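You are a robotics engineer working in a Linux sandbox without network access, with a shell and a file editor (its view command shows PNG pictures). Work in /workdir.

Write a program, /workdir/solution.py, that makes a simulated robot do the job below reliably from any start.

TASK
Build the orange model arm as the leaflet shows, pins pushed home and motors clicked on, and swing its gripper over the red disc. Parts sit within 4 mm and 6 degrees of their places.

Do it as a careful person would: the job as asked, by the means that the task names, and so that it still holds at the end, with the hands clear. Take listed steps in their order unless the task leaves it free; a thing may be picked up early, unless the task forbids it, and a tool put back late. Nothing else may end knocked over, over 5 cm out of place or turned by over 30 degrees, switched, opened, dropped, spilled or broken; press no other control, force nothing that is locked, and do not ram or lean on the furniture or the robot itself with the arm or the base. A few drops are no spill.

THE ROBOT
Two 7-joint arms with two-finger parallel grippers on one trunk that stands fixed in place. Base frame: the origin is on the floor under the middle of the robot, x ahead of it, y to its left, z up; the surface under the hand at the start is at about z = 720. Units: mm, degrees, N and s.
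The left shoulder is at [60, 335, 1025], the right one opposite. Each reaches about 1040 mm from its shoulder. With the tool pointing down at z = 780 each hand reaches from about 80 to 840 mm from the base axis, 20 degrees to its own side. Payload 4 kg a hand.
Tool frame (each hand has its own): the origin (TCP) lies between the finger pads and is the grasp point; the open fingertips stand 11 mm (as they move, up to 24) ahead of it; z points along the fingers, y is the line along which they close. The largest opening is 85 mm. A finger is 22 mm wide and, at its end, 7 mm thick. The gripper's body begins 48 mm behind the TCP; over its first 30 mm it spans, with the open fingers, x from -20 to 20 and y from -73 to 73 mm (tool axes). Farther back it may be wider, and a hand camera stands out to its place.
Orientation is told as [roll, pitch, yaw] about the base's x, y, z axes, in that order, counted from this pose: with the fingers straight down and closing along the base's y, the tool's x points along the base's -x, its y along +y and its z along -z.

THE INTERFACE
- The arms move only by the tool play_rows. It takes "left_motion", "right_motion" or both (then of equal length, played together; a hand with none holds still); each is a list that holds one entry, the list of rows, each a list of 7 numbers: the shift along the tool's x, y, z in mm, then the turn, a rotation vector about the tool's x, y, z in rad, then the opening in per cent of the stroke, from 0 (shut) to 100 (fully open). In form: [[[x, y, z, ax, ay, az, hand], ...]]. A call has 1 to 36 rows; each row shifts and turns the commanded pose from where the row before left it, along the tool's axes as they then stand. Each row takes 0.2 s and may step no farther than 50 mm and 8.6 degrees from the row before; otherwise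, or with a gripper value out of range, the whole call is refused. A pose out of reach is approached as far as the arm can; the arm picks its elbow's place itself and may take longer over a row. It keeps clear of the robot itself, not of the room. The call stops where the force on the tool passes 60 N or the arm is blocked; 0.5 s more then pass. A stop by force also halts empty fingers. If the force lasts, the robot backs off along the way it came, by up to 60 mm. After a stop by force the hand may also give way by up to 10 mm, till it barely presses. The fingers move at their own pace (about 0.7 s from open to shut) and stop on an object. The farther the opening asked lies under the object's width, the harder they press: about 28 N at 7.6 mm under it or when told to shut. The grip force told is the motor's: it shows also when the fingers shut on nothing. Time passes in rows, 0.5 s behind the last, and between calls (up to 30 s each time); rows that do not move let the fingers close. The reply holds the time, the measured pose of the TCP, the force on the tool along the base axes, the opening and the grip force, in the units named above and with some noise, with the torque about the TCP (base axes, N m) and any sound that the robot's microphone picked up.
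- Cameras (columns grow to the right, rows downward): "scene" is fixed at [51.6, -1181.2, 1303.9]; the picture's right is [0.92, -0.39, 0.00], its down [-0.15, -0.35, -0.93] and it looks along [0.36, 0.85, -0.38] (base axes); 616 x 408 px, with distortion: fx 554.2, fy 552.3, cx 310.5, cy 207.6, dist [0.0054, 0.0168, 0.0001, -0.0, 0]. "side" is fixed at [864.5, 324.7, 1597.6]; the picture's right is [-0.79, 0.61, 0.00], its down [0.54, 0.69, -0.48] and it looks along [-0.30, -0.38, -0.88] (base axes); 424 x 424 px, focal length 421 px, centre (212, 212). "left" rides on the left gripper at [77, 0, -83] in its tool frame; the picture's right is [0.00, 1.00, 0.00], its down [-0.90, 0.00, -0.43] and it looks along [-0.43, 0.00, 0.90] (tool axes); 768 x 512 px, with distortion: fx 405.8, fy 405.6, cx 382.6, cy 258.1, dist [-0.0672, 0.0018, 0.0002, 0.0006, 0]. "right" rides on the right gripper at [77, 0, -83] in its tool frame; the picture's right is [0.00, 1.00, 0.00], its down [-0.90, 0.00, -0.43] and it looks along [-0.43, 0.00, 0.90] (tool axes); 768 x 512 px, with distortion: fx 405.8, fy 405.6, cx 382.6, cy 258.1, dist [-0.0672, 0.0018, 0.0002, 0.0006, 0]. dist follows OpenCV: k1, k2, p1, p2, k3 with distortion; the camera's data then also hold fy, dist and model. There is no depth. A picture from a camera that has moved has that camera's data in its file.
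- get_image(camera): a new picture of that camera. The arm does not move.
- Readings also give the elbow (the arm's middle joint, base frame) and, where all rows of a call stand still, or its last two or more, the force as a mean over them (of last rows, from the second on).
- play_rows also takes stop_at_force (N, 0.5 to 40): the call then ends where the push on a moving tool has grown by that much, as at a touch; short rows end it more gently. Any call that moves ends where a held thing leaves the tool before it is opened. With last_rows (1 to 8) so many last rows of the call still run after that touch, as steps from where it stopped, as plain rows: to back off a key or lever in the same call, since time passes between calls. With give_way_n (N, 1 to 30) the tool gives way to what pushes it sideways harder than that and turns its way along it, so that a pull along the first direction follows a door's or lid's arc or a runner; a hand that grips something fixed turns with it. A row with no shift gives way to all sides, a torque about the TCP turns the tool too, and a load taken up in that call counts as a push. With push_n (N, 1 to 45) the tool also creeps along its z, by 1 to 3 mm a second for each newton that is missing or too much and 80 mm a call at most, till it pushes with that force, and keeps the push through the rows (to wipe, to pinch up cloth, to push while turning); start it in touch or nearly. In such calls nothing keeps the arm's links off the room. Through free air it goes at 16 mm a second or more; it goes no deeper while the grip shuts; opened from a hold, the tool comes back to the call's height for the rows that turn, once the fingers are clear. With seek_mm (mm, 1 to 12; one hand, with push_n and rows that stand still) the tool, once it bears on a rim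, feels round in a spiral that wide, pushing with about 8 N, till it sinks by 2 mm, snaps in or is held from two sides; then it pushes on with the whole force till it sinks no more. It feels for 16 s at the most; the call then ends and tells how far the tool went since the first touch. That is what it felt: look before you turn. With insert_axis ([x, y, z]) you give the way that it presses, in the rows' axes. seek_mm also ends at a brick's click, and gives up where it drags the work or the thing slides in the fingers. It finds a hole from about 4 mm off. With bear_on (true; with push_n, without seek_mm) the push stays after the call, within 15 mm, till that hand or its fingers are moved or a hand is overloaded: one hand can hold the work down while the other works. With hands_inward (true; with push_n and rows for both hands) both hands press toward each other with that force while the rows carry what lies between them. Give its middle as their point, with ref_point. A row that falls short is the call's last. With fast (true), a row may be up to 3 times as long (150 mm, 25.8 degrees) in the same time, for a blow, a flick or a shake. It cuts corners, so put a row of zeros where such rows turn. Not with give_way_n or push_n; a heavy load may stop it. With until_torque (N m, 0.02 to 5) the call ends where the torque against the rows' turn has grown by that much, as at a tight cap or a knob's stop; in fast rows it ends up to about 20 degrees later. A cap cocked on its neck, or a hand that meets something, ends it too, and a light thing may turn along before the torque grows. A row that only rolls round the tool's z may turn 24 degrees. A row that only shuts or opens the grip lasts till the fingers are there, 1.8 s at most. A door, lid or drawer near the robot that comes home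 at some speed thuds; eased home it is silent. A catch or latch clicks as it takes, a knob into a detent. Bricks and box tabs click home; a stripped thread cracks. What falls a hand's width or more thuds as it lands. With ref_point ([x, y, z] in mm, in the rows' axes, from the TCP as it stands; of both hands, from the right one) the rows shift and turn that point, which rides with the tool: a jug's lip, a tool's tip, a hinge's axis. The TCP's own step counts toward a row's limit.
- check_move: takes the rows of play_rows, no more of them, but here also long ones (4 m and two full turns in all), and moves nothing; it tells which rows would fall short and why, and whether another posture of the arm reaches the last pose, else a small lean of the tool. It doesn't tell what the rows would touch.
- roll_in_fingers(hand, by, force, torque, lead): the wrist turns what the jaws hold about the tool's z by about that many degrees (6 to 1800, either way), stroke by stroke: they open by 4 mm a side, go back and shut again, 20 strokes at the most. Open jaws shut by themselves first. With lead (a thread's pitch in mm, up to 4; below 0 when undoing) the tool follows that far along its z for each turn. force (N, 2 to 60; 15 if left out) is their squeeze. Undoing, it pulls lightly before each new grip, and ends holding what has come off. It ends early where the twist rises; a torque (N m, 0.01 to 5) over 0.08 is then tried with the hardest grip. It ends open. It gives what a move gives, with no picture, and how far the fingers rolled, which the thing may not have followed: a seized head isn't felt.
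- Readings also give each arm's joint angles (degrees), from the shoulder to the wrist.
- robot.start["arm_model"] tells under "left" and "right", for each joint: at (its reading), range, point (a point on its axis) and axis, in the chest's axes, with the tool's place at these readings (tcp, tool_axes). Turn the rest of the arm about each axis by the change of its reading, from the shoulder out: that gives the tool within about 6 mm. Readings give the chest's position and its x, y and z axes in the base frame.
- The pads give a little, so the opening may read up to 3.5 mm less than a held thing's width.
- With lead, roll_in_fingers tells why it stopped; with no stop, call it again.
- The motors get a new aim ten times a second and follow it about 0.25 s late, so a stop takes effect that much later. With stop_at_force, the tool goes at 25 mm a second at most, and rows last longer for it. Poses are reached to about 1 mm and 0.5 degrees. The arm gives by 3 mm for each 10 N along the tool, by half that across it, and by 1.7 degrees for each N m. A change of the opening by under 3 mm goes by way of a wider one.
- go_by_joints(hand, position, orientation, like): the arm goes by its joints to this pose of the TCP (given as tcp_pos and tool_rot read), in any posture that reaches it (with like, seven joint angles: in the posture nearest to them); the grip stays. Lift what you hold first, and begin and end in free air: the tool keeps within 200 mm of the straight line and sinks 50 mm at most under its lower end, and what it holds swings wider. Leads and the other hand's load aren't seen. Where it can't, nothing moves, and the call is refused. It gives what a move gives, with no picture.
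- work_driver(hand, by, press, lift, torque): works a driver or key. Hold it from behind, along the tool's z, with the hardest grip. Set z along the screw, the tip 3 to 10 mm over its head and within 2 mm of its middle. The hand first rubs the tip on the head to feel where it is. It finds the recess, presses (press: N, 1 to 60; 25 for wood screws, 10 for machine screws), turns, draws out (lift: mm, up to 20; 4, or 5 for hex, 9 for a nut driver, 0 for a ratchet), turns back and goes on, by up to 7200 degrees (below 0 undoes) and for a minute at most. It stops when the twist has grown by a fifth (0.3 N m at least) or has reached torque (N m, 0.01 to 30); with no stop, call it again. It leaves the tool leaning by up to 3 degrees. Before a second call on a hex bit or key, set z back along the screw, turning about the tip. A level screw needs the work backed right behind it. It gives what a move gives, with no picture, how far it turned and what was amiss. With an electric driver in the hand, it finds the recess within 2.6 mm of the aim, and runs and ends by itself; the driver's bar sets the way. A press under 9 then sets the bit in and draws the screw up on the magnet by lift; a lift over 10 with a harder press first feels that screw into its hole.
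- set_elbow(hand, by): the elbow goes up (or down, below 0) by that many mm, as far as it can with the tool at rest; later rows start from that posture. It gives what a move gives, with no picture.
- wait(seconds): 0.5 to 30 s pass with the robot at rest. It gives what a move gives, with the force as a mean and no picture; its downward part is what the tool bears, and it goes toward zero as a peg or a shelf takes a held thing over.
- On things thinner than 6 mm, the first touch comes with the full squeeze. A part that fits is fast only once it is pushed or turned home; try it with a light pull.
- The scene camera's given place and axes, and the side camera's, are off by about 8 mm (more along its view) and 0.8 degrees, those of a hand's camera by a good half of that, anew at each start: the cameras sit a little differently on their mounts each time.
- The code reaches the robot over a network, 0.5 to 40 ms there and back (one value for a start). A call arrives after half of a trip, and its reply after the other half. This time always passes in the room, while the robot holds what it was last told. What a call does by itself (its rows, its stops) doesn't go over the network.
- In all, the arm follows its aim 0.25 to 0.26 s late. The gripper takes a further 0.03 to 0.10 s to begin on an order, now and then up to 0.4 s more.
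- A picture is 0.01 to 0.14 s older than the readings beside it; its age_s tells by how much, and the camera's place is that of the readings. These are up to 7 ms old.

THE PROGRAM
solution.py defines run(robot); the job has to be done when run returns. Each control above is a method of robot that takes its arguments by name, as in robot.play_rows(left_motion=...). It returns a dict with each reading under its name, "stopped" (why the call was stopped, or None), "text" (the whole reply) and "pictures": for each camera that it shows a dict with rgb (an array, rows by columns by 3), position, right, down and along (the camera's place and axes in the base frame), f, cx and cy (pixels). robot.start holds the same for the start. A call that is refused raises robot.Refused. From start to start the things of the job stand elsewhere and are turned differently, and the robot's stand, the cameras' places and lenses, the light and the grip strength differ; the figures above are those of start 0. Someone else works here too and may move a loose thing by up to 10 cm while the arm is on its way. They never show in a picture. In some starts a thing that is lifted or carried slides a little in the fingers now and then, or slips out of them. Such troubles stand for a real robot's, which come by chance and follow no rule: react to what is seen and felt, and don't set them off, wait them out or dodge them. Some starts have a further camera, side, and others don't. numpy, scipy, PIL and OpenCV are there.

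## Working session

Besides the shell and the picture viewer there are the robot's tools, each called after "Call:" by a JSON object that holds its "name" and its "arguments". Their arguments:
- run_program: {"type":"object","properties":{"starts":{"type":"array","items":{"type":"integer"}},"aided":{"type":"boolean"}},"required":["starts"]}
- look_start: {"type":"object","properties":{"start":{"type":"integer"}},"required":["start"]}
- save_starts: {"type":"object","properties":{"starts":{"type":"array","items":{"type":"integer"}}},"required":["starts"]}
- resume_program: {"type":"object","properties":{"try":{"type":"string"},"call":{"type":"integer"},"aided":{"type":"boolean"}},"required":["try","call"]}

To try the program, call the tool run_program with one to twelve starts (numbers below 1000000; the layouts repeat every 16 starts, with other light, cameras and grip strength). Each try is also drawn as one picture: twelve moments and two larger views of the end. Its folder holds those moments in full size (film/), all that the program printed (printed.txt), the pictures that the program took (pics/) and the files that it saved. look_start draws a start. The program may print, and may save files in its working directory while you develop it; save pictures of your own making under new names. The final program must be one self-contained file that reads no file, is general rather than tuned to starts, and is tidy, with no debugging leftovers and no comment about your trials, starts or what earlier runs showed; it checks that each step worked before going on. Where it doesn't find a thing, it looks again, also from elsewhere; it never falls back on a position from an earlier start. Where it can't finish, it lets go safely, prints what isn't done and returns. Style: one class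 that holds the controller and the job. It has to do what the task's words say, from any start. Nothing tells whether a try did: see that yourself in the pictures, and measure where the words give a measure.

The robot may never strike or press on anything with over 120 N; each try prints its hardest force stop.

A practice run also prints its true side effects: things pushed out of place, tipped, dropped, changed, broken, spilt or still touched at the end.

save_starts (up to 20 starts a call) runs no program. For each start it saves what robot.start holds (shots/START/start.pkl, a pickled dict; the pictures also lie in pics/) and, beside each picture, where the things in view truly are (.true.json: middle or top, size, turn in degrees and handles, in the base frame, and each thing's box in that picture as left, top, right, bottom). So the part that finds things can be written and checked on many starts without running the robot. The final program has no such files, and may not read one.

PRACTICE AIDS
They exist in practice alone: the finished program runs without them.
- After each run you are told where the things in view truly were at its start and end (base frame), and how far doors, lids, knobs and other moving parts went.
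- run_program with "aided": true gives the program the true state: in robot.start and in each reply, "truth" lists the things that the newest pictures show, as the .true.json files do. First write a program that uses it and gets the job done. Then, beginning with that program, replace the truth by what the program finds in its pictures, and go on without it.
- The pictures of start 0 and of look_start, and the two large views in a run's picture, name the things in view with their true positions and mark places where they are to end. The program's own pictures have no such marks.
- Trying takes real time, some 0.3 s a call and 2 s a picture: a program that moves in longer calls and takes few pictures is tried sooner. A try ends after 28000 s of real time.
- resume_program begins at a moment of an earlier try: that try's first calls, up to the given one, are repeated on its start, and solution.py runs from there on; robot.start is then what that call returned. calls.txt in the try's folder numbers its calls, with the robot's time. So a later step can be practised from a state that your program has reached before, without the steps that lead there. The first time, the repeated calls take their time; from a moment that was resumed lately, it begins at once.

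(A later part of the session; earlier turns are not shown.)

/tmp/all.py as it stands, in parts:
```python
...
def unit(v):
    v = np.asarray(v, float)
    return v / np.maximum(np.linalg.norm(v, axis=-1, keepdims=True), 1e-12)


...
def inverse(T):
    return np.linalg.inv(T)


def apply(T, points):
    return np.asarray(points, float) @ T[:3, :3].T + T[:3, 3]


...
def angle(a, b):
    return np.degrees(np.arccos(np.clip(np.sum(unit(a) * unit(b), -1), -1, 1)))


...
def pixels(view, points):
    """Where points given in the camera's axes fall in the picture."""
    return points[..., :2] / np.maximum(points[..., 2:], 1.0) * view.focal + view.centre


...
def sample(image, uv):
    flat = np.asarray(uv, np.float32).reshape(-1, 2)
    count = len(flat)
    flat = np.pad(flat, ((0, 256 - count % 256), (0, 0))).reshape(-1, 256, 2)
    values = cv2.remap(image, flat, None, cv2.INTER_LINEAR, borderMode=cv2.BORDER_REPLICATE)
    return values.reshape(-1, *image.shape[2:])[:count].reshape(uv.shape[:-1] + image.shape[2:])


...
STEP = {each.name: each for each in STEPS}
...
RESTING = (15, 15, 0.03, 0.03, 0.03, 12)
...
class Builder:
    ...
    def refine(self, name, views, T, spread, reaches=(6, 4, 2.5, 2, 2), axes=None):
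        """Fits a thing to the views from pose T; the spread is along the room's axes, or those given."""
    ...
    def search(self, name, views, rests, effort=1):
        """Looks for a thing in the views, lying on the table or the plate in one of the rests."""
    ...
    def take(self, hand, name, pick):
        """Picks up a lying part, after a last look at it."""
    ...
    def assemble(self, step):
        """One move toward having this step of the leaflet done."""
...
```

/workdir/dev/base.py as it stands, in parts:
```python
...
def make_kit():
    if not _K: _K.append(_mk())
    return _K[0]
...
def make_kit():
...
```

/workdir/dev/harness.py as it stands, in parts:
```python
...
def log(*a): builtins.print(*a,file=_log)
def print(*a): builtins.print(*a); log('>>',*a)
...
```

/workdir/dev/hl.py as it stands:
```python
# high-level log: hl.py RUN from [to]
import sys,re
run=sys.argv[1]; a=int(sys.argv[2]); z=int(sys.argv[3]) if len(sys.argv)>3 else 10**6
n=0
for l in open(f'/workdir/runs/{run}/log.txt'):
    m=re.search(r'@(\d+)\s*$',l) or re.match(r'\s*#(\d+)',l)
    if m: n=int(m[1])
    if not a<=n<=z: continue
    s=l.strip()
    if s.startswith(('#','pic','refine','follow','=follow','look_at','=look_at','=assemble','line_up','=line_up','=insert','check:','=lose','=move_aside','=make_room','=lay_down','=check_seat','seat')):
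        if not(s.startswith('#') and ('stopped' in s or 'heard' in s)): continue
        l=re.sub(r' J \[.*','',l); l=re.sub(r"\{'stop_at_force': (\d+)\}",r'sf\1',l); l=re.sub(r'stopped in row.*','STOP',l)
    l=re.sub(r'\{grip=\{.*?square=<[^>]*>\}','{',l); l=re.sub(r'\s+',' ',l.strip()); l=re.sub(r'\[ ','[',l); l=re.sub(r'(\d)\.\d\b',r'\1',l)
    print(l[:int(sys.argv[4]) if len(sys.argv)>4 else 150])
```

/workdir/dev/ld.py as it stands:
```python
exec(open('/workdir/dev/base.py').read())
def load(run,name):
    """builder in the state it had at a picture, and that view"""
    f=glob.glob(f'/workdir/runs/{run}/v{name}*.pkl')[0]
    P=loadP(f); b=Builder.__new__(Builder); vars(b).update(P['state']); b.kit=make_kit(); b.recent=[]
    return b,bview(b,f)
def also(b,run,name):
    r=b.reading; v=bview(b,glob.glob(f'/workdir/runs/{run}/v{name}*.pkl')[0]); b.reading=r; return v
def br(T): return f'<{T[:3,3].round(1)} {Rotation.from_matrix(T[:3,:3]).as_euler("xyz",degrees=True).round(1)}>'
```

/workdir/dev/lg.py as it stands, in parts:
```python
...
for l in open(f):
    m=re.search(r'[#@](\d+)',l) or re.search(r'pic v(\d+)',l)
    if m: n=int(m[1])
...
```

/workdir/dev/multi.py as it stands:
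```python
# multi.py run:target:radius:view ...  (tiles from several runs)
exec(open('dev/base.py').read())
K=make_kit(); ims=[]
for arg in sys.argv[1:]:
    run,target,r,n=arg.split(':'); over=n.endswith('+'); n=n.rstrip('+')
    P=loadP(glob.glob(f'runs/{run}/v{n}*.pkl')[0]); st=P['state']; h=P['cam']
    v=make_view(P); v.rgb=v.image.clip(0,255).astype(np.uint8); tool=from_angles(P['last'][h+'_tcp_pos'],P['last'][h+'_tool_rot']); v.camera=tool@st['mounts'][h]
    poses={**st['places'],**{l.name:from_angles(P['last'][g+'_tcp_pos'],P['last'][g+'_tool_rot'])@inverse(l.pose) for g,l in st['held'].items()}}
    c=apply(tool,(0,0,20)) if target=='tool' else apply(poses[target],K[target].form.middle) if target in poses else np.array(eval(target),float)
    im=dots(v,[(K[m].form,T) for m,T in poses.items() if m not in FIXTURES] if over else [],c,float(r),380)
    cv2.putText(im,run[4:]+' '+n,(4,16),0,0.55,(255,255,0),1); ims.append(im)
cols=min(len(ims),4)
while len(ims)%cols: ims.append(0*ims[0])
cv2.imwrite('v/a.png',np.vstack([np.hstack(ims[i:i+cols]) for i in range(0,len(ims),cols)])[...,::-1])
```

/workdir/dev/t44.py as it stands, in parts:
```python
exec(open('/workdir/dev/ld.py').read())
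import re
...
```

```bash
cd /workdir && cat dev/base.py dev/harness.py && cat dev/dry.py
```

```text
import os; os.environ['OMP_NUM_THREADS']=os.environ['OPENBLAS_NUM_THREADS']='1'
import glob,pickle,time,json,sys
_src=''.join(open(f).read() for f in sorted(glob.glob('/workdir/src/[a-k]_*.py'))); open('/tmp/all.py','w').write(_src); exec(compile(_src,'/tmp/all.py','exec'))
sys.path.insert(0,'/workdir/dev'); import cam
np.set_printoptions(suppress=True,linewidth=170,precision=2)
def dots(v,forms,c=None,r=None,size=500):
    if c is None: M=np.array([[-1,0,767.],[0,-1,511]]); sz=(768,512)
    else:
        uv=pixels(v,apply(inverse(v.camera),c)); s=r*v.focal[0]/apply(inverse(v.camera),c)[2]; k=size/(2*s)
        M=np.array([[-k,0,size/2+k*uv[0]],[0,-k,size/2+k*uv[1]]]); sz=(size,size)
    im=cv2.warpAffine(v.rgb,M,sz,flags=cv2.INTER_CUBIC)
    for f,T in forms:
        l=trace(v,f,T,spacing=2.5 if c is not None else 4)
        for p,rim in zip(l.uv@M[:,:2].T+M[:,2],l.rim): cv2.circle(im,tuple(int(round(x*8)) for x in p),7,(0,255,0) if rim else (0,255,255),-1,cv2.LINE_AA,3)
    return im
def pview(P,mount=None):
    v=make_view(P); v.hand=P['cam']; v.rgb=P['rgb']; v.last=P['last']
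    v.tool=from_angles(P['last'][v.hand+'_tcp_pos'],P['last'][v.hand+'_tool_rot']); v.opening=P['last'][v.hand+'_grip_width']
    if mount: v.camera=v.told@mount[v.hand]
    return v
_mk=make_kit; _K=[]
def make_kit():
    if not _K: _K.append(_mk())
    return _K[0]
class Fake:
    """kinematic stand-in"""
    class Refused(Exception): pass
    def __init__(s,start):
        s.start=start; s.L={k:v for k,v in start.items() if k!='pictures'}; s.n=0; s.rows=0
    def play_rows(s,**kw):
        s.L=dict(s.L); s.n+=1
        for h in SIDE:
            if h+'_motion' in kw:
                T=from_angles(s.L[h+'_tcp_pos'],s.L[h+'_tool_rot'])
                assert len(kw[h+'_motion'][0])<=36
                for r in kw[h+'_motion'][0]:
                    assert np.linalg.norm(r[:3])<=50 and np.degrees(np.linalg.norm(r[3:6]))<=8.6,r
                    T=T@from_step(np.array(r)); s.rows+=1
                s.L[h+'_tcp_pos']=T[:3,3].tolist(); s.L[h+'_tool_rot']=to_angles(T).tolist(); s.L[h+'_grip_width']=r[6]*.85
        return s.L
    def check_move(s,**kw): return {}
    def get_image(s,camera):
        P=dict(s.start['pictures'][camera]); C=from_angles(s.L[camera+'_tcp_pos'],s.L[camera+'_tool_rot'])@CAMERA
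        P.update(position=C[:3,3],right=C[:3,0],down=C[:3,1],along=C[:3,2]); return {'pictures':{camera:P}}
def shot(k): return pickle.load(open(f'/workdir/shots/{k}/start.pkl','rb'))
def loadP(f):
    P=pickle.load(open(f,'rb'))
    if P['rgb'].ndim!=3: P['rgb']=cv2.imdecode(P['rgb'],1)
    return P
def bview(b,f):
    P=loadP(f); b.reading=P['last']; v=b.view_of(P['cam'],P); v.rgb=v.image.clip(0,255).astype(np.uint8); v.name=os.path.basename(f)[:-4]; v.state=P['state']; return v
def truth(k):
    out=[]
    for f in glob.glob(f'/workdir/shots/{k%16}/pics/*.true.json'):
        for t in json.load(open(f))['things']:
            if not any(o['name']==t['name'] and o['centre']==t['centre'] for o in out): out.append(t)
    return out
NAMES={'disc post':'post','disc cradle':'cradle','model disc':'disc','arm pedestal':'pedestal','arm turret':'turret','lower arm':'lower arm','forearm':'forearm','model gripper':'gripper','cable conduit':'conduit'}
def make_kit():
    import hashlib
    h=hashlib.md5(b''.join(open(f,'rb').read() for f in sorted(glob.glob('/workdir/src/[ade]_*.py')))).hexdigest()
    f=f'/tmp/kit_{h}.pkl'
    if not _K:
        if not os.path.exists(f): pickle.dump(_mk(),open(f,'wb'))
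        _K.append(pickle.load(open(f,'rb')))
    return _K[0]


# ================= dev harness
import pickle,time,os,traceback,copy,builtins,warnings; warnings.filterwarnings('ignore',message='Gimbal')
np.set_printoptions(suppress=True,linewidth=200,precision=1)
_log=open('log.txt','w',buffering=1)
def log(*a): builtins.print(*a,file=_log)
def print(*a): builtins.print(*a); log('>>',*a)
STATE=('arms','aim','opening','mounts','table','unknown_height','places','held','missing','built','clicks','unfastened','shunned','misses')
class Spy:
    def __init__(s,r): s.r=r; s.start=r.start; s.Refused=r.Refused; s.n=0; s.t=0; s.t0=time.time(); s.wall=0; s.depth=0
    def __getattr__(s,name):
        f=getattr(s.r,name)
        def call(**kw):
            t=time.time(); pad='  '*s.depth
            try: L=f(**kw)
            except s.Refused as e: log(pad,'REFUSED',name,str(e)[:200]); s.n+=1; raise
            s.wall+=time.time()-t; s.n+=1; s.t=L.get('time',s.t)
            if name=='check_move':
                if any('fall short' in k and v for k,v in L.items()): log(pad,'check:',L['text'][:300].replace('\n',' | '))
            elif name!='get_image':
                h=kw.get('hand') or ('left' if 'left_motion' in kw else 'right')
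                extra=[l[:260] for l in L['text'].split('\n') if not any(l.startswith(k) for k in('time','left_','right_','chest')) and 'joints allow' not in l]
                opt={k:(np.round(v,2).tolist()) for k,v in kw.items() if 'motion' not in k and k!='hand'}
                log(pad,f"#{s.n} {s.t:.0f}s/{time.time()-t:.1f} {h[0]} {len(kw.get(h+'_motion',[[]])[0])}",opt or '',L[h+'_tcp_pos'],L[h+'_tool_rot'],'F',L.get(h+'_mean force',L[h+'_force']),'w',L[h+'_grip_width'],L[h+'_gripper_force'],*extra,'J',np.round(L[h+'_joint angles']).astype(int))
            return L
        return call
def state_of(b): return {k:getattr(b,k) for k in STATE}
def dump_view(b,hand,P,name):
    P=dict(P); P['last']={k:v for k,v in b.reading.items() if k!='pictures'}; P['cam']=hand
    P['state']=state_of(b)
    P['rgb']=cv2.imencode('.png',P['rgb'])[1]
    pickle.dump(P,open(name+'.pkl','wb'))
_view_of=Builder.view_of
def view_of(b,hand,P):
    v=_view_of(b,hand,P); v.name=f'v{b.robot.n:03d}{hand[0]}'
    if isinstance(b.robot,Spy): dump_view(b,hand,P,v.name); log('  '*b.robot.depth,'pic',v.name)
    return v
Builder.view_of=view_of
def brief(x):
    if isinstance(x,np.ndarray) and x.shape==(4,4): return f'<{x[:3,3]} {Rotation.from_matrix(x[:3,:3]).as_euler("xyz",degrees=True)}>'
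    if isinstance(x,SimpleNamespace):
        if hasattr(x,'image'): return getattr(x,'name','view')
        if hasattr(x,'parent'): return x.name
        return '{'+' '.join(f'{k}={brief(v)}' for k,v in vars(x).items() if not callable(v))+'}'
    if isinstance(x,(list,tuple)): return '['+' '.join(brief(v) for v in x[:6])+']'
    if isinstance(x,(float,np.floating)): return f'{x:.2f}'
    return str(x)[:80]
def watch(*names,enter=True):
    for n in names:
        def mk(n,f):
            def g(b,*a,**k):
                r=b.robot; t=time.time(); w=r.wall
                if enter:
                    log('  '*r.depth+f'{n}(',*[brief(x) for x in a],f') @{r.n}')
                    if n in('assemble','swing','inspect'): pickle.dump((state_of(b),r.n),open(f's{r.n:03d}.pkl','wb'))
                r.depth+=1
                try: out=f(b,*a,**k)
                finally: r.depth-=1
                if enter: log('  '*r.depth+f'={n}',brief(out),f'cpu {time.time()-t-r.wall+w:.1f}')
                else: log('  '*r.depth+f'{n}(',*[brief(x) for x in a[:2]],') =',brief(out),f'cpu {time.time()-t-r.wall+w:.1f}')
                return out
            return g
        if hasattr(Builder,n): setattr(Builder,n,mk(n,getattr(Builder,n)))
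def resume(robot,f):
    b=Builder.__new__(Builder); st,n=pickle.load(open(f,'rb')); vars(b).update(st)
    b.robot=Spy(robot); b.robot.n=n; b.reading=robot.start; b.kit=make_kit(); b.recent=[]; return b
watch('find_fixture','tour','survey','find','assemble','take','pass_over','lay_down','move_aside','make_room','inspect','insert','follow_load','follow','lose','look_at','check_seat','approach','squeeze','press','swing','line_up','push_in','lean'); watch('recognise','plan','plan_passing',enter=False)
_refine=Builder.refine
def refine(b,name,views,T,*a,**k):
    r=_refine(b,name,views,T,*a,**k)
    import sys
    if sys._getframe(1).f_code.co_name not in('settle_on','polish','<listcomp>','recognise','survey'):
        d=to_step(inverse(T)@r.pose); log('  '*b.robot.depth,'refine',name,f'{r.score:.2f} {r.share:.2f}',brief(r.pose),'d',d[:3],d[3:]*57.3)
    return r
Builder.refine=refine

def seats(b):
    for n in b.built: log('   seat',n,np.array(b.off_seat(STEP[n],b.places[n])),brief(b.places[n]))
def finish(b):
    r=b.robot
    pickle.dump((state_of(b),r.n),open(f's{r.n:03d}.pkl','wb')); seats(b)
    print('built',len(b.built),'real',round(time.time()-r.t0),'robot',round(r.wall))
# kinematic dry run of the whole job with perfect vision
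__name__='x'
exec(open('dev/t16.py').read())
import traceback
_pr=Fake.play_rows
def play_rows(s,**kw):
    L=_pr(s,**kw); L['text']='heard: snap' if kw.get('stop_at_force') else ''; L['stopped']=None
    for h in SIDE:
        if h+'_motion' in kw and L[h+'_grip_width']<1: L[h+'_grip_width']=s.obj[h]
    for h in SIDE: L[h+'_joint angles']=postures(measure_arm(s.start,h),from_angles(L[h+'_tcp_pos'],L[h+'_tool_rot'])).joints[0,USUAL]
    s.t=getattr(s,'t',0)+0.7+0.2*len(next(v for k,v in kw.items() if 'motion' in k)[0])
    return L
Fake.play_rows=play_rows
Builder.look=lambda b,h: b.recent.append(SimpleNamespace(hand=h,tool=b.tool(h),camera=b.tool(h)@CAMERA)) or b.recent[-1]
Builder.refine=lambda b,n,v,T,*a,**k: SimpleNamespace(pose=T,score=0.9,share=1.0)
Builder.check_around=lambda *a:None
_cl=Builder.clasp
def clasp(b,h,n,T,g,*a): b.robot.obj[h]=g.width; return _cl(b,h,n,T,g,*a)
Builder.clasp=clasp
_sq=Builder.squeeze
def squeeze(b,s): b.robot.obj=dict.fromkeys(SIDE,47.6); return _sq(b,s)
Builder.squeeze=squeeze
ev=[]
def note(n,f):
    g=getattr(Builder,n)
    def w(b,*a,**k):
        r=g(b,*a,**k); s=f(b,a,r)
        if s: ev.append(s)
        return r
    setattr(Builder,n,w)
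def tl(T): return round(angle(T[:3,2],-Z))
_tr=Builder.travel
def travel(b,h,g,*e):
    t=time.time(); n=b.robot.rows; r=_tr(b,h,g,*e)
    if not r: ev.append(f'FAIL({h[0]},{g[:3,3].round()},{to_angles(g).round()})')
    elif time.time()-t>1.5: ev.append(f'(detour {time.time()-t:.0f}s {b.robot.rows-n}r)')
    return r
Builder.travel=travel
note('take',lambda b,a,r: f'\n   {a[1]} {a[0][0]}{tl(a[2].pose)}/{a[2].cost:.1f}')
note('pass_over',lambda b,a,r: f'pass{r}')
note('look_at',lambda b,a,r: f'eye {r[0].hand[0]}{angle(r[0].camera[:3,2],-Z):.0f}/{angle(r[0].camera[:3,2],b.tool(OTHER[r[0].hand])[:3,1]):.0f}' if r else 'NO EYE')
note('lay_down',lambda b,a,r: 'laid')
note('insert',lambda b,a,r: f'-> {a[1][0]}{tl(a[2].pose)}/{a[2].cost:.1f}')
note('approach',lambda b,a,r: r and f'+{a[0]} {r[0]}{tl(b.aim[r])}')
if __name__=='x':
  for k in map(int,sys.argv[1:]):
    b=from_truth(k); b.robot.obj=dict.fromkeys(SIDE,0); t=time.time(); ev.clear()
    try: b.build(); b.swing(); ev.append(f'left {b.swing_left():.1f}')
    except Stuck as e: ev.append('STUCK '+str(e))
    except Exception: ev.append(traceback.format_exc())
    out=[o.strip()[:170] for o in ' '.join(ev).split('\n   ') if not __import__('re').fullmatch(r'[a-z ]+ [lr](0|15)/[01]\.\d -> [lr](0|15)/[012]\.\d',o.strip())][:12]
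    print('layout',k,b.places['plate'][:2,3],f'calls {b.robot.n} sim {b.robot.t:.0f} cpu {time.time()-t:.0f}:',' | '.join(out),flush=True)
```

```bash
cd /workdir && python3 dev/hl.py 023_start9 200 270 130 | head -70; ls runs/023_start9 | head -80 | tr '\n' ' '
```

```text
recognise( cradle [v193r v196r v202l] ) = {pose=<[860 122. 743. ] [-180. 90. -56]> score=0.58 share=0.65} cpu 3
recognise( cradle [v202l v207r] ) = {pose=<[860 122. 743. ] [-180. 90. -56]> score=0.58 share=0.65} cpu 5
recognise( cradle [v202l v207r v212l] ) = {pose=<[835 -328. 743. ] [2 90. 82]> score=0.35 share=0.63} cpu 5
recognise( cradle [v212l v217r] ) = {pose=<[596 88 743] [-180. 85 73]> score=0.34 share=1.00} cpu 6
recognise( cradle [v217r v220r] ) = {pose=<[783 -178 743. ] [-177 90. 176]> score=0.37 share=1.00} cpu 3
recognise( cradle [v217r v220r v223r] ) = {pose=<[837 -320 743. ] [0 90. 87]> score=0.34 share=1.02} cpu 6
recognise( cradle [v223r v226r] ) = {pose=<[352 -363 743. ] [173 90. -6. ]> score=0.34 share=1.00} cpu 5
recognise( cradle [v226r v229r] ) = {pose=<[776 -412 743. ] [-22 90. 86]> score=0.82 share=1.11} cpu 2
recognise( cradle [v226r v229r v232r] ) = {pose=<[776 -412 743. ] [-165 90. -55]> score=0.78 share=1.49} cpu 4
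=find None cpu 166
assemble( cradle ) @232
plan( cradle <[575 -134 789] [-0 -0 -90]> ) = {hand=right pick={ pose=<[769 -392 753] [180. 45. 109]> opening=65.60 hover=70.00 co
take( right cradle { pose=<[769 -392 753] [180. 45. 109]> opening=65.60 hover=70.00 cost=1.65 twin=<[0. 0. 0.] [0. 0. 180.]>} ) @2
=take True cpu 1
insert( cradle right { pose=<[572 -143 813] [-179 -27 75]> opening=65.60 hover=70.00 cost=0.62 twin=<[0. 0. 0.] [0. 0. -15.]>} ) @
push_in( cradle right <[573 -143 813] [-179 -30 75]> [0. 0. -1.] ) @250
#251 556s/3 r 4 sf6 [574, -142, 818] [0, 30, -104] F [0, 1, 0] w 45 29 STOP
#254 559s/2 r 4 sf6 [573, -143, 819] [0, 30, -104] F [0, 0, 0] w 45 29 STOP
=push_in 5.30 cpu 0
assemble( cradle ) @256
insert( cradle right { pose=<[583 -139 813] [-180. -29 150]> opening=65.60 hover=70.00 cost=0.73 twin=<[0. 0. 0.] [0. 0. 60.]>} ) 
push_in( cradle right <[583 -139 815] [-179 -27 150]> [0. -0. -1.] ) @269
#270 602s/2 r 4 sf6 [583, -139, 819] [-0, 27, -30] F [-0, 0, 1] w 45 30 STOP
calls.txt film film.png log.txt pics printed.txt s041.pkl s053.pkl s060.pkl s085.pkl s100.pkl s107.pkl s134.pkl s150.pkl s174.pkl s189.pkl s232.pkl s256.pkl s275.pkl s283.pkl s300.pkl s319.pkl s340.pkl s359.pkl s378.pkl s399.pkl s418.pkl s435.pkl s452.pkl s471.pkl s490.pkl s509.pkl s538.pkl solution.py v000l.pkl v000r.pkl v008r.pkl v011r.pkl v014r.pkl v017r.pkl v020r.pkl v023r.pkl v028l.pkl v032l.pkl v035l.pkl v038l.pkl v041l.pkl v045l.pkl v051l.pkl v057l.pkl v060l.pkl v065l.pkl v071l.pkl v075l.pkl v085l.pkl v092r.pkl v098r.pkl v104r.pkl v107r.pkl v111r.pkl v118r.pkl v122r.pkl v125l.pkl v137l.pkl v150l.pkl v154l.pkl v160l.pkl v164l.pkl v174l.pkl v180r.pkl v187r.pkl v193r.pkl v196r.pkl v202l.pkl v207r.pkl v212l.pkl v217r.pkl v220r.pkl v223r.pkl v226r.pkl 
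```

```bash
cd /workdir && python3 dev/multi.py "023_start9:(776,-412,743):45:229" "023_start9:(776,-412,743):45:232+" "023_start9:(776,-412,743):45:236" 023_start9:tool:55:242 023_start12:disc:50:210 023_start12:disc:50:214+ 023_start12:tool:60:221 023_start12:cradle:60:259+; ls runs/023_start12 | grep '^v' | tr '\n' ' '; python3 dev/hl.py 023_start12 200 262 150 | head -60
```

```text
v000l.pkl v000r.pkl v005r.pkl v008r.pkl v011r.pkl v014r.pkl v017r.pkl v020r.pkl v025l.pkl v028l.pkl v031l.pkl v034l.pkl v037l.pkl v043r.pkl v051r.pkl v054r.pkl v064r.pkl v068r.pkl v074r.pkl v078r.pkl v088r.pkl v094l.pkl v102l.pkl v109l.pkl v112l.pkl v116l.pkl v124l.pkl v127l.pkl v137l.pkl v143r.pkl v151r.pkl v154r.pkl v164r.pkl v168r.pkl v176r.pkl v179r.pkl v187r.pkl v191r.pkl v197r.pkl v203r.pkl v207r.pkl v210r.pkl v214r.pkl v221r.pkl v225r.pkl v228l.pkl v242l.pkl v245l.pkl v253l.pkl v259r.pkl v266r.pkl v273r.pkl v276r.pkl v282l.pkl v290l.pkl v295l.pkl v298r.pkl v313r.pkl v317l.pkl v332r.pkl v338l.pkl v346l.pkl v349l.pkl v356l.pkl v360l.pkl v366r.pkl v378r.pkl v382r.pkl v385r.pkl v393r.pkl v396r.pkl v400l.pkl v412r.pkl v416r.pkl v424r.pkl v430r.pkl v435l.pkl v439l.pkl v447l.pkl v450l.pkl v460l.pkl v464l.pkl v471l.pkl v478l.pkl v482l.pkl v485l.pkl v491r.pkl v496l.pkl v499l.pkl v502l.pkl v506l.pkl v514l.pkl v518l.pkl v521r.pkl v536r.pkl v540l.pkl v549r.pkl v568l.pkl v600r.pkl v635r.pkl v639r.pkl v651r.pkl v657l.pkl v663l.pkl v666l.pkl v676l.pkl v680l.pkl v688l.pkl v691l.pkl v695r.pkl v709l.pkl v714r.pkl v718r.pkl v729r.pkl v733r.pkl v737r.pkl v740r.pkl recognise( disc [v203r] ) = {pose=<[745 -277. 719] [0. -0. 11]> score=0.27 share=1.00} cpu 3
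recognise( disc [v203r v207r] ) = {pose=<[731 -262 738] [-180. 0. 178]> score=0.75 share=1.09} cpu 12
recognise( disc [v203r v207r v210r] ) = {pose=<[711 -255 748] [177 90. 169]> score=0.42 share=1.59} cpu 10
=find None cpu 31
assemble( disc ) @210
plan_passing( disc left ) = None cpu 0
plan_passing( disc right ) = {hand=right pick={ pose=<[728. -261 742] [-179 -2 152. ]> opening=78 hover=70.00 cost=0.50 twin=<[0. 0. 0.] [0. 0. 30.]>}
plan( disc <[625 -134 802] [0 -0 -89]> ) = {hand=right pick={ pose=<[728. -261 742] [-179 -2 152. ]> opening=78 hover=70.00 cost=0.50 twin=<[0. 0. 0.]
take( right disc { pose=<[728. -261 742] [-179 -2 152. ]> opening=78 hover=70.00 cost=0.50 twin=<[0. 0. 0.] [0. 0. 30.]>} ) @210
=take True cpu 1
plan_passing( disc right ) = {hand=right pick={ cost=0} taken={pose=<[-0. -8 20] [180. -45. 90.]> width=58 cost=0.00 spares=[20 13 7] square=<[-0. -8 
pass_over( right {hand=right pick={ cost=0} taken={pose=<[-0. -8 20] [180. -45. 90.]> width=58 cost=0.00 spares=[20 13 7] square=<[-0. -8 20] [180. -4
=pass_over True cpu 2
assemble( disc ) @239
insert( disc left { pose=<[625 -125 822] [-179 -45 -89]> opening=78 hover=70.00 cost=2.76 twin=<[0. 0. 0.] [0. 0. -90.]>} ) @239
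assemble( disc ) @242
insert( disc left { pose=<[625 -124 829] [-179 -49 -90]> opening=78 hover=70.00 cost=2.99 twin=<[0. 0. 0.] [0. 0. -90.]>} ) @242
push_in( disc left <[625 -125 830. ] [-179 -47 -90]> [-0. -0. -1.] ) @248
=push_in 0.16 cpu 0
check_seat( disc ) @253
assemble( lower arm ) @253
plan_passing( lower arm left ) = None cpu 0
plan_passing( lower arm right ) = {hand=right pick={ pose=<[795 24 750] [-180. 31 -117. ]> opening=51.10 hover=70.00 cost=1.75 twin=<[0. 0. 0.] [180. 
plan( lower arm <[626 13 846] [0 0. -115. ]> ) = {hand=right pick={ pose=<[795 24 750] [-180. 31 -117. ]> opening=51.10 hover=70.00 cost=1.75 twin=<[0
take( right lower arm { pose=<[795 24 750] [-180. 31 -117. ]> opening=51.10 hover=70.00 cost=1.75 twin=<[0. 0. 0.] [180. 0. 180.]>} ) @253Traceback (most recent call last):
  File "/workdir/dev/multi.py", line 9, in <module>
    c=apply(tool,(0,0,20)) if target=='tool' else apply(poses[target],K[target].form.middle) if target in poses else np.array(eval(target),float)
                                                                                                                              ~~~~^^^^^^^^
  File "<string>", line 1, in <module>
NameError: name 'disc' is not defined
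```

View /workdir/v/a.png

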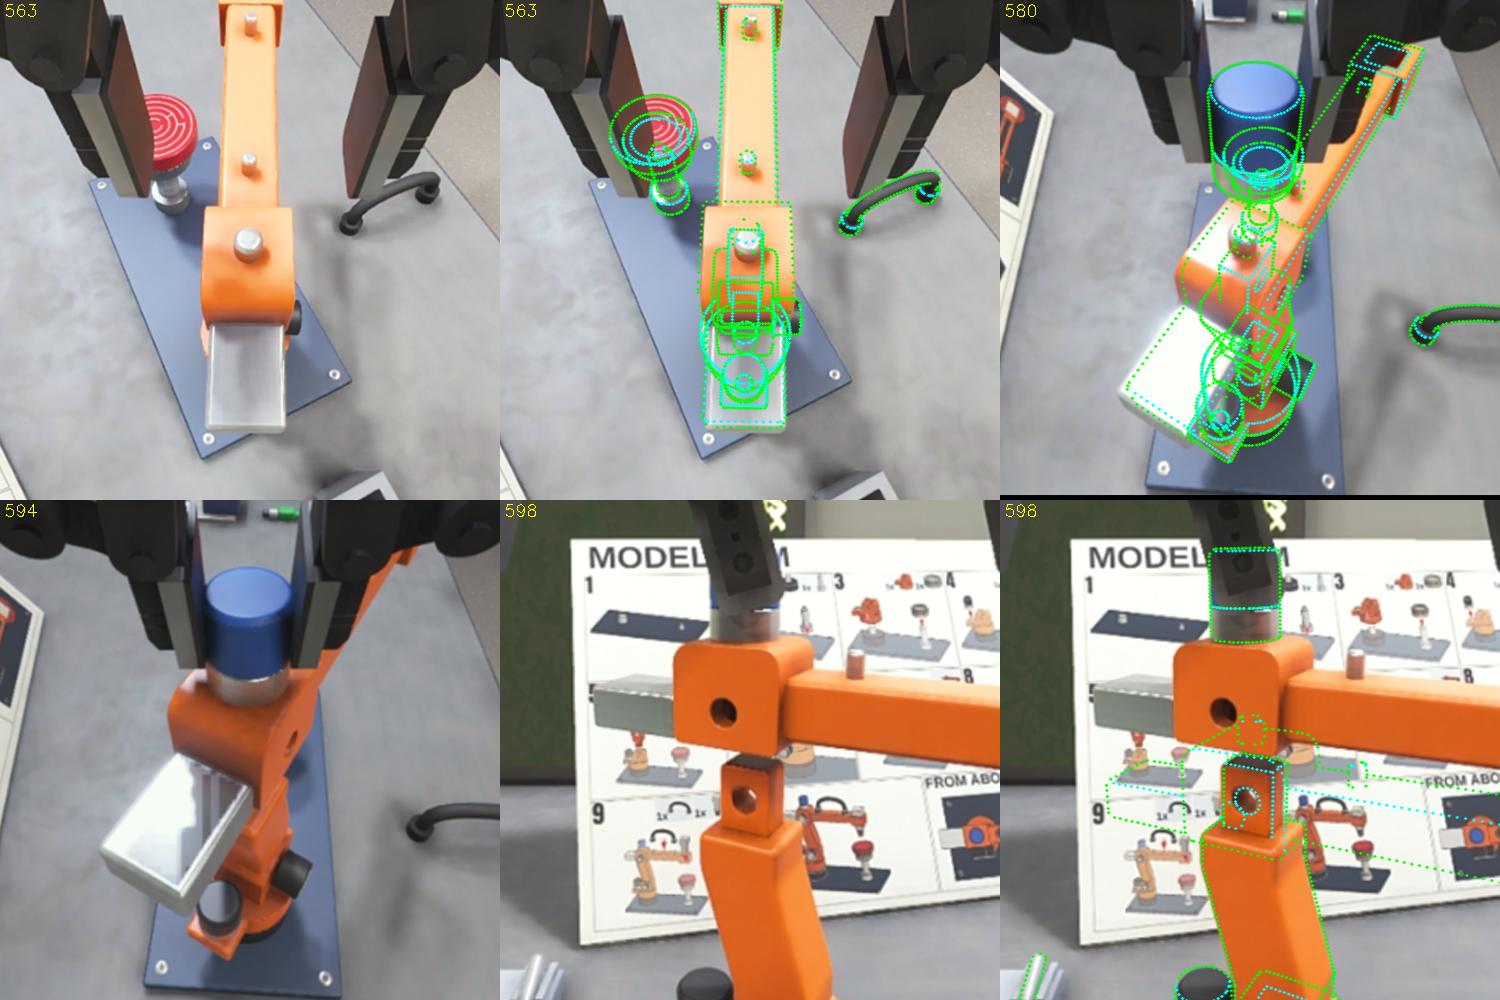

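```bash
cd /workdir && python3 dev/multi.py "023_start9:(776,-412,743):45:229" "023_start9:(776,-412,743):45:232" "023_start9:(776,-412,743):45:236" 023_start9:tool:55:242 "023_start12:(731,-262,730):50:210" 023_start12:disc:50:214+ 023_start12:tool:60:221 023_start12:cradle:60:259+ && echo ok
```

```text
ok
```

View /workdir/v/a.png

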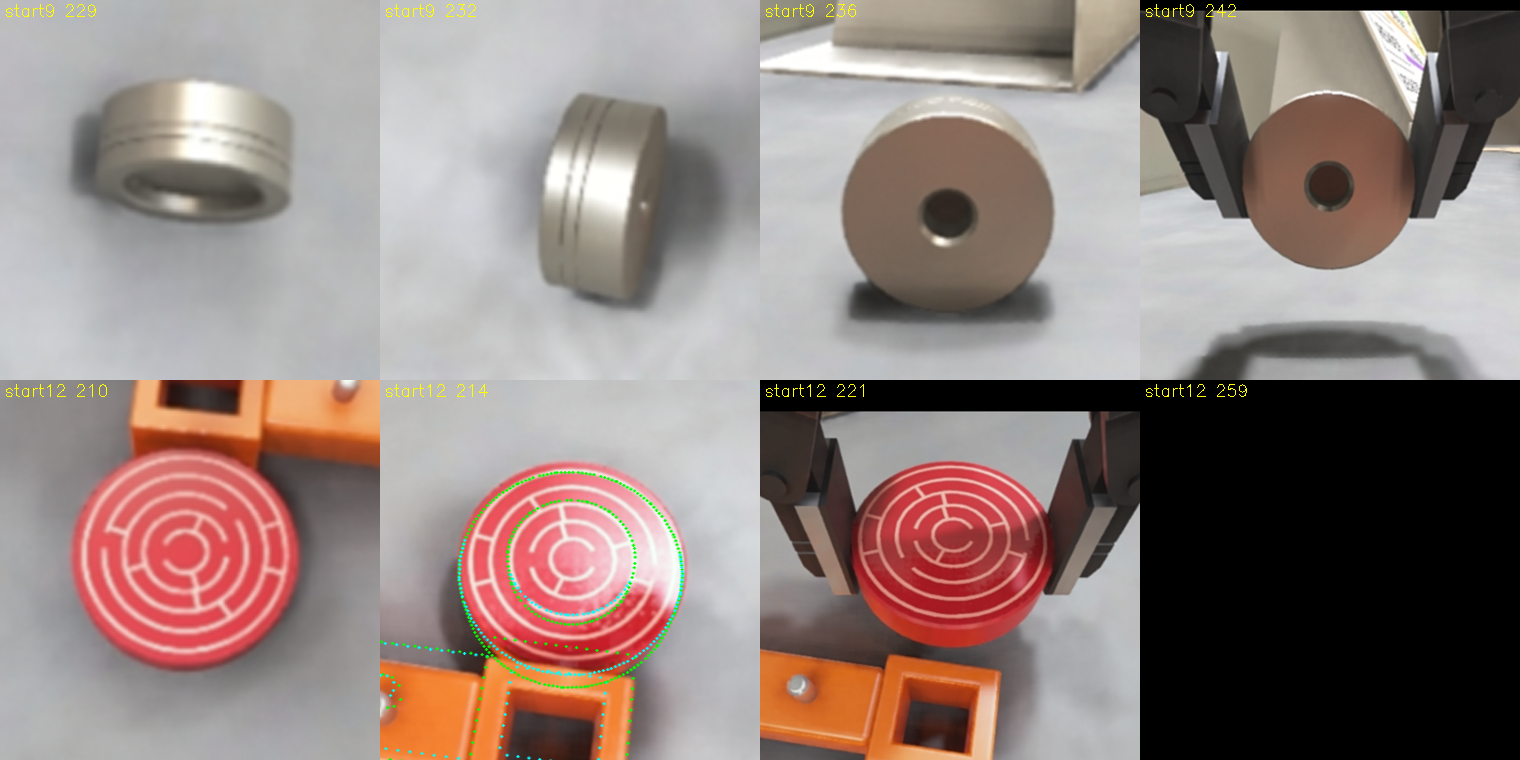

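```bash
cd /workdir && for r in runs/01[4-9]_* runs/02[0-2]_*; do n=$(grep -c "slipped out" $r/log.txt 2>/dev/null); if [ "$n" != "0" ]; then echo "$r: $(grep -B1 'slipped out' $r/log.txt | sed -E 's/ J \[.*//; s/\s+/ /g' | cut -c1-95 | tr '\n' '|')"; fi; done; ls -d runs/01[4-9]_* runs/02[0-2]_* | wc -l; cat dev/t16.py
```

```text
runs/014_start6:  #102 192s/2.4 r 0 {'seconds': 0.7} [369.4, -450.3, 1006.5] [-0.1, 0.3, -70.2] F [-0.04, 0.06, |>> The turret slipped out of the fingers.|--| #166 280s/1.1 r 0 {'seconds': 0.7} [450.4, -259.9, 771.5] [-0.3, -0.2, 1.9] F [-0.32, -0.11, 0|>> The cradle slipped out of the fingers.|
runs/015_start13:  #194 315s/2.0 r 0 {'seconds': 0.7} [369.6, -449.2, 1008.4] [0.1, 0.0, -70.2] F [0.07, -0.21, -|>> The lower arm slipped out of the fingers.|
runs/016_start10:  #51 108s/1.5 r 0 {'seconds': 0.7} [441.0, -522.6, 1110.5] [-0.2, 0.2, -69.7] F [-0.2, 0.27, 0.|>> The pedestal slipped out of the fingers.|
runs/016_start13:  #105 186s/1.2 r 0 {'seconds': 0.7} [441.2, -520.8, 1108.4] [-0.1, 0.0, -70.2] F [0.16, 0.29, -|>> The turret slipped out of the fingers.|
runs/016_start14:  #126 218s/1.3 r 0 {'seconds': 0.7} [624.7, -386.0, 770.7] [-0.4, -0.2, -118.8] F [0.26, -0.01,|>> The cradle slipped out of the fingers.|
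runs/019_start20:  #293 485s/1.1 r 0 {'seconds': 0.7} [628.9, -161.7, 876.6] [0.4, 0.0, -116.8] F [0.2, -0.04, -0|>> The forearm slipped out of the fingers.|
runs/019_start23:  #123 212s/2.1 r 0 {'seconds': 0.7} [589.8, -256.2, 854.8] [-0.1, 0.2, 68.0] F [0.05, -0.11, 0.|>> The cradle slipped out of the fingers.|--| #303 516s/1.3 r 0 {'seconds': 0.7} [637.5, -156.4, 886.2] [-0.1, 0.0, -106.9] F [-0.1, 0.11, -|>> The forearm slipped out of the fingers.|
runs/019_start24:  #240 343s/1.6 r 0 {'seconds': 0.7} [438.1, -519.5, 1109.2] [0.4, 0.1, -69.9] F [-0.1, 0.12, 0.|>> The lower arm slipped out of the fingers.|
runs/020_start20:  #3 618s/8.4 l 17 {'stop_at_force': 6} [517.5, 48.9, 916.8] [1.4, -0.1, 154.6] F [0.0, 0.3, 0.0|>> The elbow pin slipped out of the fingers.|
runs/021_start20:  #103 167s/1.1 r 0 {'seconds': 0.7} [437.4, -517.6, 1112.0] [0.2, -0.2, -69.9] F [-0.25, -0.03,|>> The turret slipped out of the fingers.|
runs/021_start26:  #295 482s/1.8 r 0 {'seconds': 0.7} [583.7, -111.8, 972.3] [-0.4, 1.4, -129.1] F [0.17, 0.15, 0|>> The forearm slipped out of the fingers.|
runs/022_start40:  #180 275s/1.2 r 0 {'seconds': 0.7} [479.7, -344.9, 865.6] [0.0, -0.2, -142.5] F [0.26, 0.05, -|>> The disc slipped out of the fingers.|
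57
# offline planner test from truth
exec(open('dev/base.py').read())
def from_truth(k):
    b=Builder(Fake(shot(k))); b.unknown_height=0; tr=truth(k)
    pins=[t['centre'] for t in tr if t['name']=='joint pin']
    sy=round((np.mean(pins,0)[1]-170)/10)*10; sx=round((np.mean(pins,0)[0]-90)/25)*25
    P=b.places['plate']=pose((sx,sy,720))@turn(Z,-90); b.places['stand']=P@shift(-220,-15)
    b.places['shoulder pin'],b.places['elbow pin']=[b.places['stand']@r for r in RACK]
    L=[t for t in tr if 'leaflet' in t['name']]
    b.places['leaflet']=pose((*L[0]['centre'][:2],720))@turn(Z,L[0]['yaw']+90)@shift(-96.5) if L else pose((sx+227,sy-100,720))
    mot=iter(('black motor','blue motor'))
    for t in tr:
        n=NAMES.get(t['name']) or (t['name']=='model motor' and next(mot))
        if not n: continue
        th=b.kit[n]
        if n=='lower arm': T=turn(Z,t['yaw'])@turn(X,90)
        else: T=turn(Z,t['yaw'])
        T=shift(*(np.array(t['centre'])-apply(T,th.form.middle)))@T
        if n!='lower arm' or t['centre'][2]<735: T[2,3]-=b.height(th.form,T)
        b.places[n]=T
    while not L and least_gap(b.kit['leaflet'].form,b.places['leaflet'],b.obstacles('leaflet')[:-2],15)<15: b.places['leaflet'][0,3]+=10
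    return b
def show(s): return f"tilt {angle(s.pose[:3,2],-Z):.0f} yaw {to_angles(s.pose)[2]:.0f} open {s.opening-s.grip.width:.0f} c {s.cost:.1f}"
if __name__=='__main__':
  for k in map(int,sys.argv[1:]):
    b=from_truth(k); print('layout',k,b.places['plate'][:2,3],flush=True)
    for st in STEPS:
        t=time.time(); P=b.berth(st); path=b.way_in(st,P); blk=b.in_the_way(st)
        for n in blk: b.places[n]=b.free_spots(n,b.kit[n].rests[:1])[0]
        p=b.plan(st.name,P,path)
        if p is None: print('   ',st.name,'NONE')
        elif hasattr(p,'meeting'):
            put=b.stances(OTHER[p.hand],st.name,P,[p.taken],path)[1](0)
            print('   ',st.name,'PASS',p.hand,f'{p.cost:.1f}',p.pick.grip.pose[:3,3].round(),show(p.pick),'|',p.taken.pose[:3,3].round(),show(put),'meet',p.meeting[:3,3].round(),[round(angle((p.meeting@g)[:3,2],-Z)) for g in(p.pick.grip.pose,p.taken.pose)],f'{time.time()-t:.1f}s',blk or '',flush=True)
        elif p.cost>3 or blk or time.time()-t>3:
            put=b.stances(p.hand,st.name,P,[p.pick.grip],path)[1](0)
            print('   ',st.name,p.hand,f'{p.cost:.1f}',p.pick.grip.pose[:3,3].round(),show(p.pick),'|',show(put),f'{time.time()-t:.1f}s',blk or '',flush=True)
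        b.places[st.name]=b.seat(st); b.built.append(st.name)
```

```bash
cd /workdir && grep -n -B14 'slipped out' runs/021_start20/log.txt | sed -E 's/ J \[.*//; s/\s+/ /g' | cut -c1-260; echo; grep -n -B8 'slipped out' runs/022_start40/log.txt | sed -E 's/ J \[.*//; s/\s+/ /g' | cut -c1-260
```

```text
157- #92 155s/3.3 l 14 [501.7, 148.4, 842.9] [-0.3, 0.1, -12.1] F [-0.6, 0.0, -0.1] w 52.3 0.2
158- pic v093l
159- refine turret 0.87 1.00 <[496.8 149.1 720.2] [ 0. 0. -12.2]> d [-0.1 0.3 -0. ] [-0. 0. 0.]
160- #94 158s/2.3 l 5 {'stop_at_force': 6} [502.7, 148.1, 796.7] [0.1, 0.1, -12.4] F [-0.4, -0.7, 0.4] w 52.3 0.1
161- #95 159s/1.2 l 2 {'stop_at_force': 6} [500.3, 148.5, 779.5] [0.1, 0.1, -12.5] F [-0.2, 0.2, -0.1] w 52.3 0.1
162- #96 160s/0.8 l 1 {'stop_at_force': 6} [500.1, 147.5, 773.0] [0.0, -0.4, -11.9] F [1.2, 1.0, -0.1] w 52.3 0.0
163- #97 161s/0.8 l 1 {'stop_at_force': 6} [500.3, 148.8, 772.8] [0.1, 0.1, -11.9] F [-0.4, -0.2, -0.3] w 52.3 0.0
164- #98 161s/0.8 l 1 {'stop_at_force': 6} [500.4, 147.3, 773.7] [0.1, 0.1, -12.4] F [0.5, 0.0, -0.2] w 52.3 0.0
165- #99 163s/1.9 l 2 [500.3, 147.4, 773.6] [0.1, 0.1, -12.4] F [0.17, -0.16, 0.28] w 32.0 25.4
166- #100 164s/1.8 l 3 [501.7, 148.3, 800.0] [0.1, 0.0, -12.4] F [0.5, -0.2, -1.5] w 32.0 25.6
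167- =take True cpu 0.4
168- insert( turret left {grip={name=turret pose=<[ 4. 0. 53.] [180. 0. 180.]> width=32 cost=0.00 spares=[20 13 7] square=<[ 4. 0. 53.] [180. 0. 180.]>} pose=<[573.8 6. 805.6] [180. 0. 65.]> opening=52 hover=70.00 cost=0.58 twin=<[0. 0. 0.] [0. 0. 0.]>} ) @100
169- #102 166s/2.4 l 36 [502.2, 145.2, 888.4] [0.0, -0.1, -3.8] F [-0.1, -0.3, -0.3] w 0.0 19.2 stopped in row 7 (left hand): the held thing left the tool; the commanded pose is now the measured one
170- #103 167s/1.1 r 0 {'seconds': 0.7} [437.4, -517.6, 1112.0] [0.2, -0.2, -69.9] F [-0.25, -0.03, -0.11] w 37.4 0.0
171:>> The turret slipped out of the fingers.

332- pic v177r
333- follow_load( right [v177r] ) @177
334- refine disc 0.90 0.98 <[ 414.8 -456. 743.2] [ -0.4 0.9 -106.9]> d [ 0.3 -0.2 -1.4] [-0.4 1. 0. ]
335- =follow_load 0.90 cpu 0.1
336- =take True cpu 0.4
337- insert( disc right {grip={name=disc pose=<[-0.8 -0. 25.7] [179.6 1. 180. ]> width=58 cost=0.00 spares=[20 13 7] square=<[-0. 0. 24.3] [180. 0. 180.]>} pose=<[ 576.3 -184.7 828.1] [179.5 0.3 -14.8]> opening=78 hover=70.00 cost=0.90 twin=<[0. 0. 0.] [ 0. 0.
338- #179 274s/3.3 r 18 [479.3, -342.5, 865.8] [-0.1, -0.2, -142.5] F [0.0, 1.7, -0.6] w 0.0 26.2 heard: thud stopped in row 11 (right hand): the held thing left the tool; the commanded pose is now the measured one
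339- #180 275s/1.2 r 0 {'seconds': 0.7} [479.7, -344.9, 865.6] [0.0, -0.2, -142.5] F [0.26, 0.05, -0.11] w 0.0 26.3
340:>> The disc slipped out of the fingers.
```

```bash
cd /workdir && cp -r src /tmp/src_023 && cat > dev/rests.py <<'E'
exec(open('/workdir/dev/base.py').read())
K=make_kit()
def com(th):
    r=np.random.default_rng(0); P=th.form.middle+r.uniform(-1,1,(60000,3))*th.form.reach; ins=np.zeros(len(P),bool)
    for s in th.form.solids: ins|=(P@s.planes[:,:3].T+s.planes[:,3]).max(1)<0
    return P[ins].mean(0)
def settle(th,c,d):
    V=th.form.points[ConvexHull(th.form.points).vertices]-c if not hasattr(th,'V') else th.V; th.V=V
    r=np.random.default_rng(1)
    for s in (0.06,)*60+(0.02,)*15+(0.005,)*15:
        D=unit(d+s*np.r_[[[0,0,0]],r.normal(size=(30,3))]); d=D[(V@D.T).max(0).argmin()]
    return d
def rests_of(name,n=150):
    th=K[name]; c=com(th); r=np.random.default_rng(0); out=[]
    for _ in range(n):
        d=settle(th,c,unit(r.normal(size=3)))
        if th.is_round: d=np.array([np.hypot(*d[:2]),0,d[2]])
        for o in out:
            if min(angle(t[:3,:3]@d,o[0]) for t in th.twins)<7: o[1]+=1; break
        else: out.append([d,1])
    return c,sorted(out,key=lambda o:-o[1])
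if __name__=='__main__':
  R={}
  for name in STEP:
    c,out=rests_of(name); th=K[name]; R[name]=out
    known=[-T[2,:3] for T in th.rests]
    print(name,len(th.grips),'com',c.round(1),' '.join(f"{d.round(2)}x{n}/{min(angle(t[:3,:3]@d,k) for k in known for t in th.twins):.0f}" for d,n in out))
  pickle.dump(R,open('/tmp/rests.pkl','wb'))
E
python3 dev/rests.py
```

```text
pedestal 53 com [ 0.1 -0.1 13.4] [ 1.  0. -0.]x63/0 [0.71 0.   0.7 ]x50/0 [ 0.  0. -1.]x37/0
post 103 com [ 0.  -0.  24.1] [0.99 0.   0.13]x140/0 [ 0.  0. -1.]x10/0
turret 232 com [-0.6 -0.  22.3] [-0.   -0.93  0.37]x37/0 [-0.    0.93  0.37]x37/0 [-0.  0. -1.]x32/0 [ 0.98 -0.    0.22]x14/0 [-0.7  -0.    0.72]x13/0 [-0. -0.  1.]x4/0 [0.77 0.63 0.  ]x4/41 [ 0.88 -0.47  0.  ]x4/31 [ 0.63 -0.77  0.  ]x3/44 [0.88 0.47 0.  ]x2/31
cradle 48 com [ 0.1 -0.1  9.8] [1. 0. 0.]x65/0 [0. 0. 1.]x43/0 [ 0.  0. -1.]x42/0
black motor 120 com [ 0.  -0.1 14.9] [1. 0. 0.]x127/0 [ 0.  0. -1.]x12/0 [0. 0. 1.]x11/0
disc 48 com [ 0.1 -0.1 11.2] [ 0.  0. -1.]x64/0 [0. 0. 1.]x55/0 [ 1.  0. -0.]x31/0
lower arm 278 com [ 0.1 -0.  -0.1] [ 0.97 -0.    0.23]x75/0 [-0. -1. -0.]x39/0 [0. 1. 0.]x36/0
shoulder pin 113 com [-0.  -0.  -3.7] [1. 0. 0.]x137/0 [ 0.  0. -1.]x13/0
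forearm 214 com [55.5 -0.  15.2] [-0.  1.  0.]x50/0 [-0. -1. -0.]x40/0 [ 0.  0. -1.]x37/0 [0.1  0.12 0.99]x7/26 [ 0.05 -0.54  0.84]x7/0 [ 0.1  -0.12  0.99]x5/26 [0.05 0.54 0.84]x4/0
blue motor 120 com [ 0.  -0.1 14.9] [1. 0. 0.]x127/0 [ 0.  0. -1.]x12/0 [0. 0. 1.]x11/0
elbow pin 113 com [-0.  -0.  -3.7] [1. 0. 0.]x137/0 [ 0.  0. -1.]x13/0
conduit 102 com [ 0.2  0.1 22.3] [ 0.   -0.99  0.12]x136/0 [ 0.  0. -1.]x14/0
gripper 464 com [ 0.  -0.  52.7] [ 1.  -0.  -0.1]x84/0 [-0.  -1.  -0.1]x64/0 [-0.  0.  1.]x2/0
```

```bash
cd /workdir && cat > /tmp/t.py <<'E'
exec(open('/workdir/dev/ld.py').read())
import re
for run in ('022_start32','022_start35','022_start38'):
    L=open(f'runs/{run}/log.txt').read()
    i=L.index('take( ',L.index('assemble( disc')); n=re.search(r'pic v(\d+)',L[i:])[1]
    b,v=load(run,n); T=b.refine('disc',[v],b.places['disc'],RESTING).pose
    rs=np.arange(2,29,0.25); a=np.linspace(0,2*np.pi,180)
    prof=[np.median(sample(v.image,pixels(v,apply(inverse(v.camera)@T,np.c_[r*np.cos(a),r*np.sin(a),0*a+18.5])))[:,1]) for r in rs]
    print(run,[(rs[k],round(prof[k])) for k in range(1,len(rs)-1) if prof[k]>prof[k-1] and prof[k]>=prof[k+1] and prof[k]>min(prof)+30])
E
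python3 /tmp/t.py; python3 dev/hl.py 023_start4 100 130 170 | head -30
```

```text
022_start32 [(np.float64(5.75), 160), (np.float64(10.5), 165), (np.float64(15.75), 166), (np.float64(20.75), 171), (np.float64(25.75), 172)]
022_start35 [(np.float64(5.5), 174), (np.float64(10.5), 182), (np.float64(15.5), 188), (np.float64(20.5), 190), (np.float64(25.75), 195)]
022_start38 [(np.float64(5.75), 203), (np.float64(10.5), 206), (np.float64(11.0), 205), (np.float64(16.0), 212), (np.float64(21.0), 210), (np.float64(26.25), 207)]
=take True cpu 1
insert( turret left { pose=<[573 7 806] [-179 0. 65]> opening=52 hover=70.00 cost=0.52 twin=<[0. 0. 0.] [0. 0. 0.]>} ) @104
>> DROP turret 3 49 [503. 145. 889.]
#106 186s/9 l 36 [565, 27, 889] [0, -0, -149] F [-0, -0, -0] w 0 23 heard: thud
>> The turret slipped out of the fingers.
assemble( turret ) @106
find( turret ) @106
recognise( turret [v110l] ) = {pose=<[505 160 755] [-111 0. -4]> score=0.26 share=1.00} cpu 13
recognise( turret [v110l v114l] ) = {pose=<[508 142 748] [132 78 -150. ]> score=0.25 share=1.35} cpu 14
recognise( turret [v110l v114l v117l] ) = {pose=<[522 192 752] [-98. -13 164]> score=0.34 share=1.68} cpu 52
=find None cpu 106
assemble( turret ) @117
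plan_passing( turret left ) = None cpu 0
plan_passing( turret right ) = None cpu 0
plan( turret <[575 11 752] [-0. 0. -115.]> ) = None cpu 1
plan( turret <[575 11 752] [-0. 0. -115.]> ) = None cpu 0
move_aside( turret ) @117
make_room( turret <[509 194. 747] [90 15 -11]> [] ) @117
move_aside( shoulder pin [turret] ) @117
take( left shoulder pin { pose=<[650 215 748] [-179 -4 -179]> opening=35 hover=70.00 cost=2.91 twin=<[0. 0. 0.] [0. 0. 90.]>} ) @117
=take True cpu 0
lay_down( left ) @129
```

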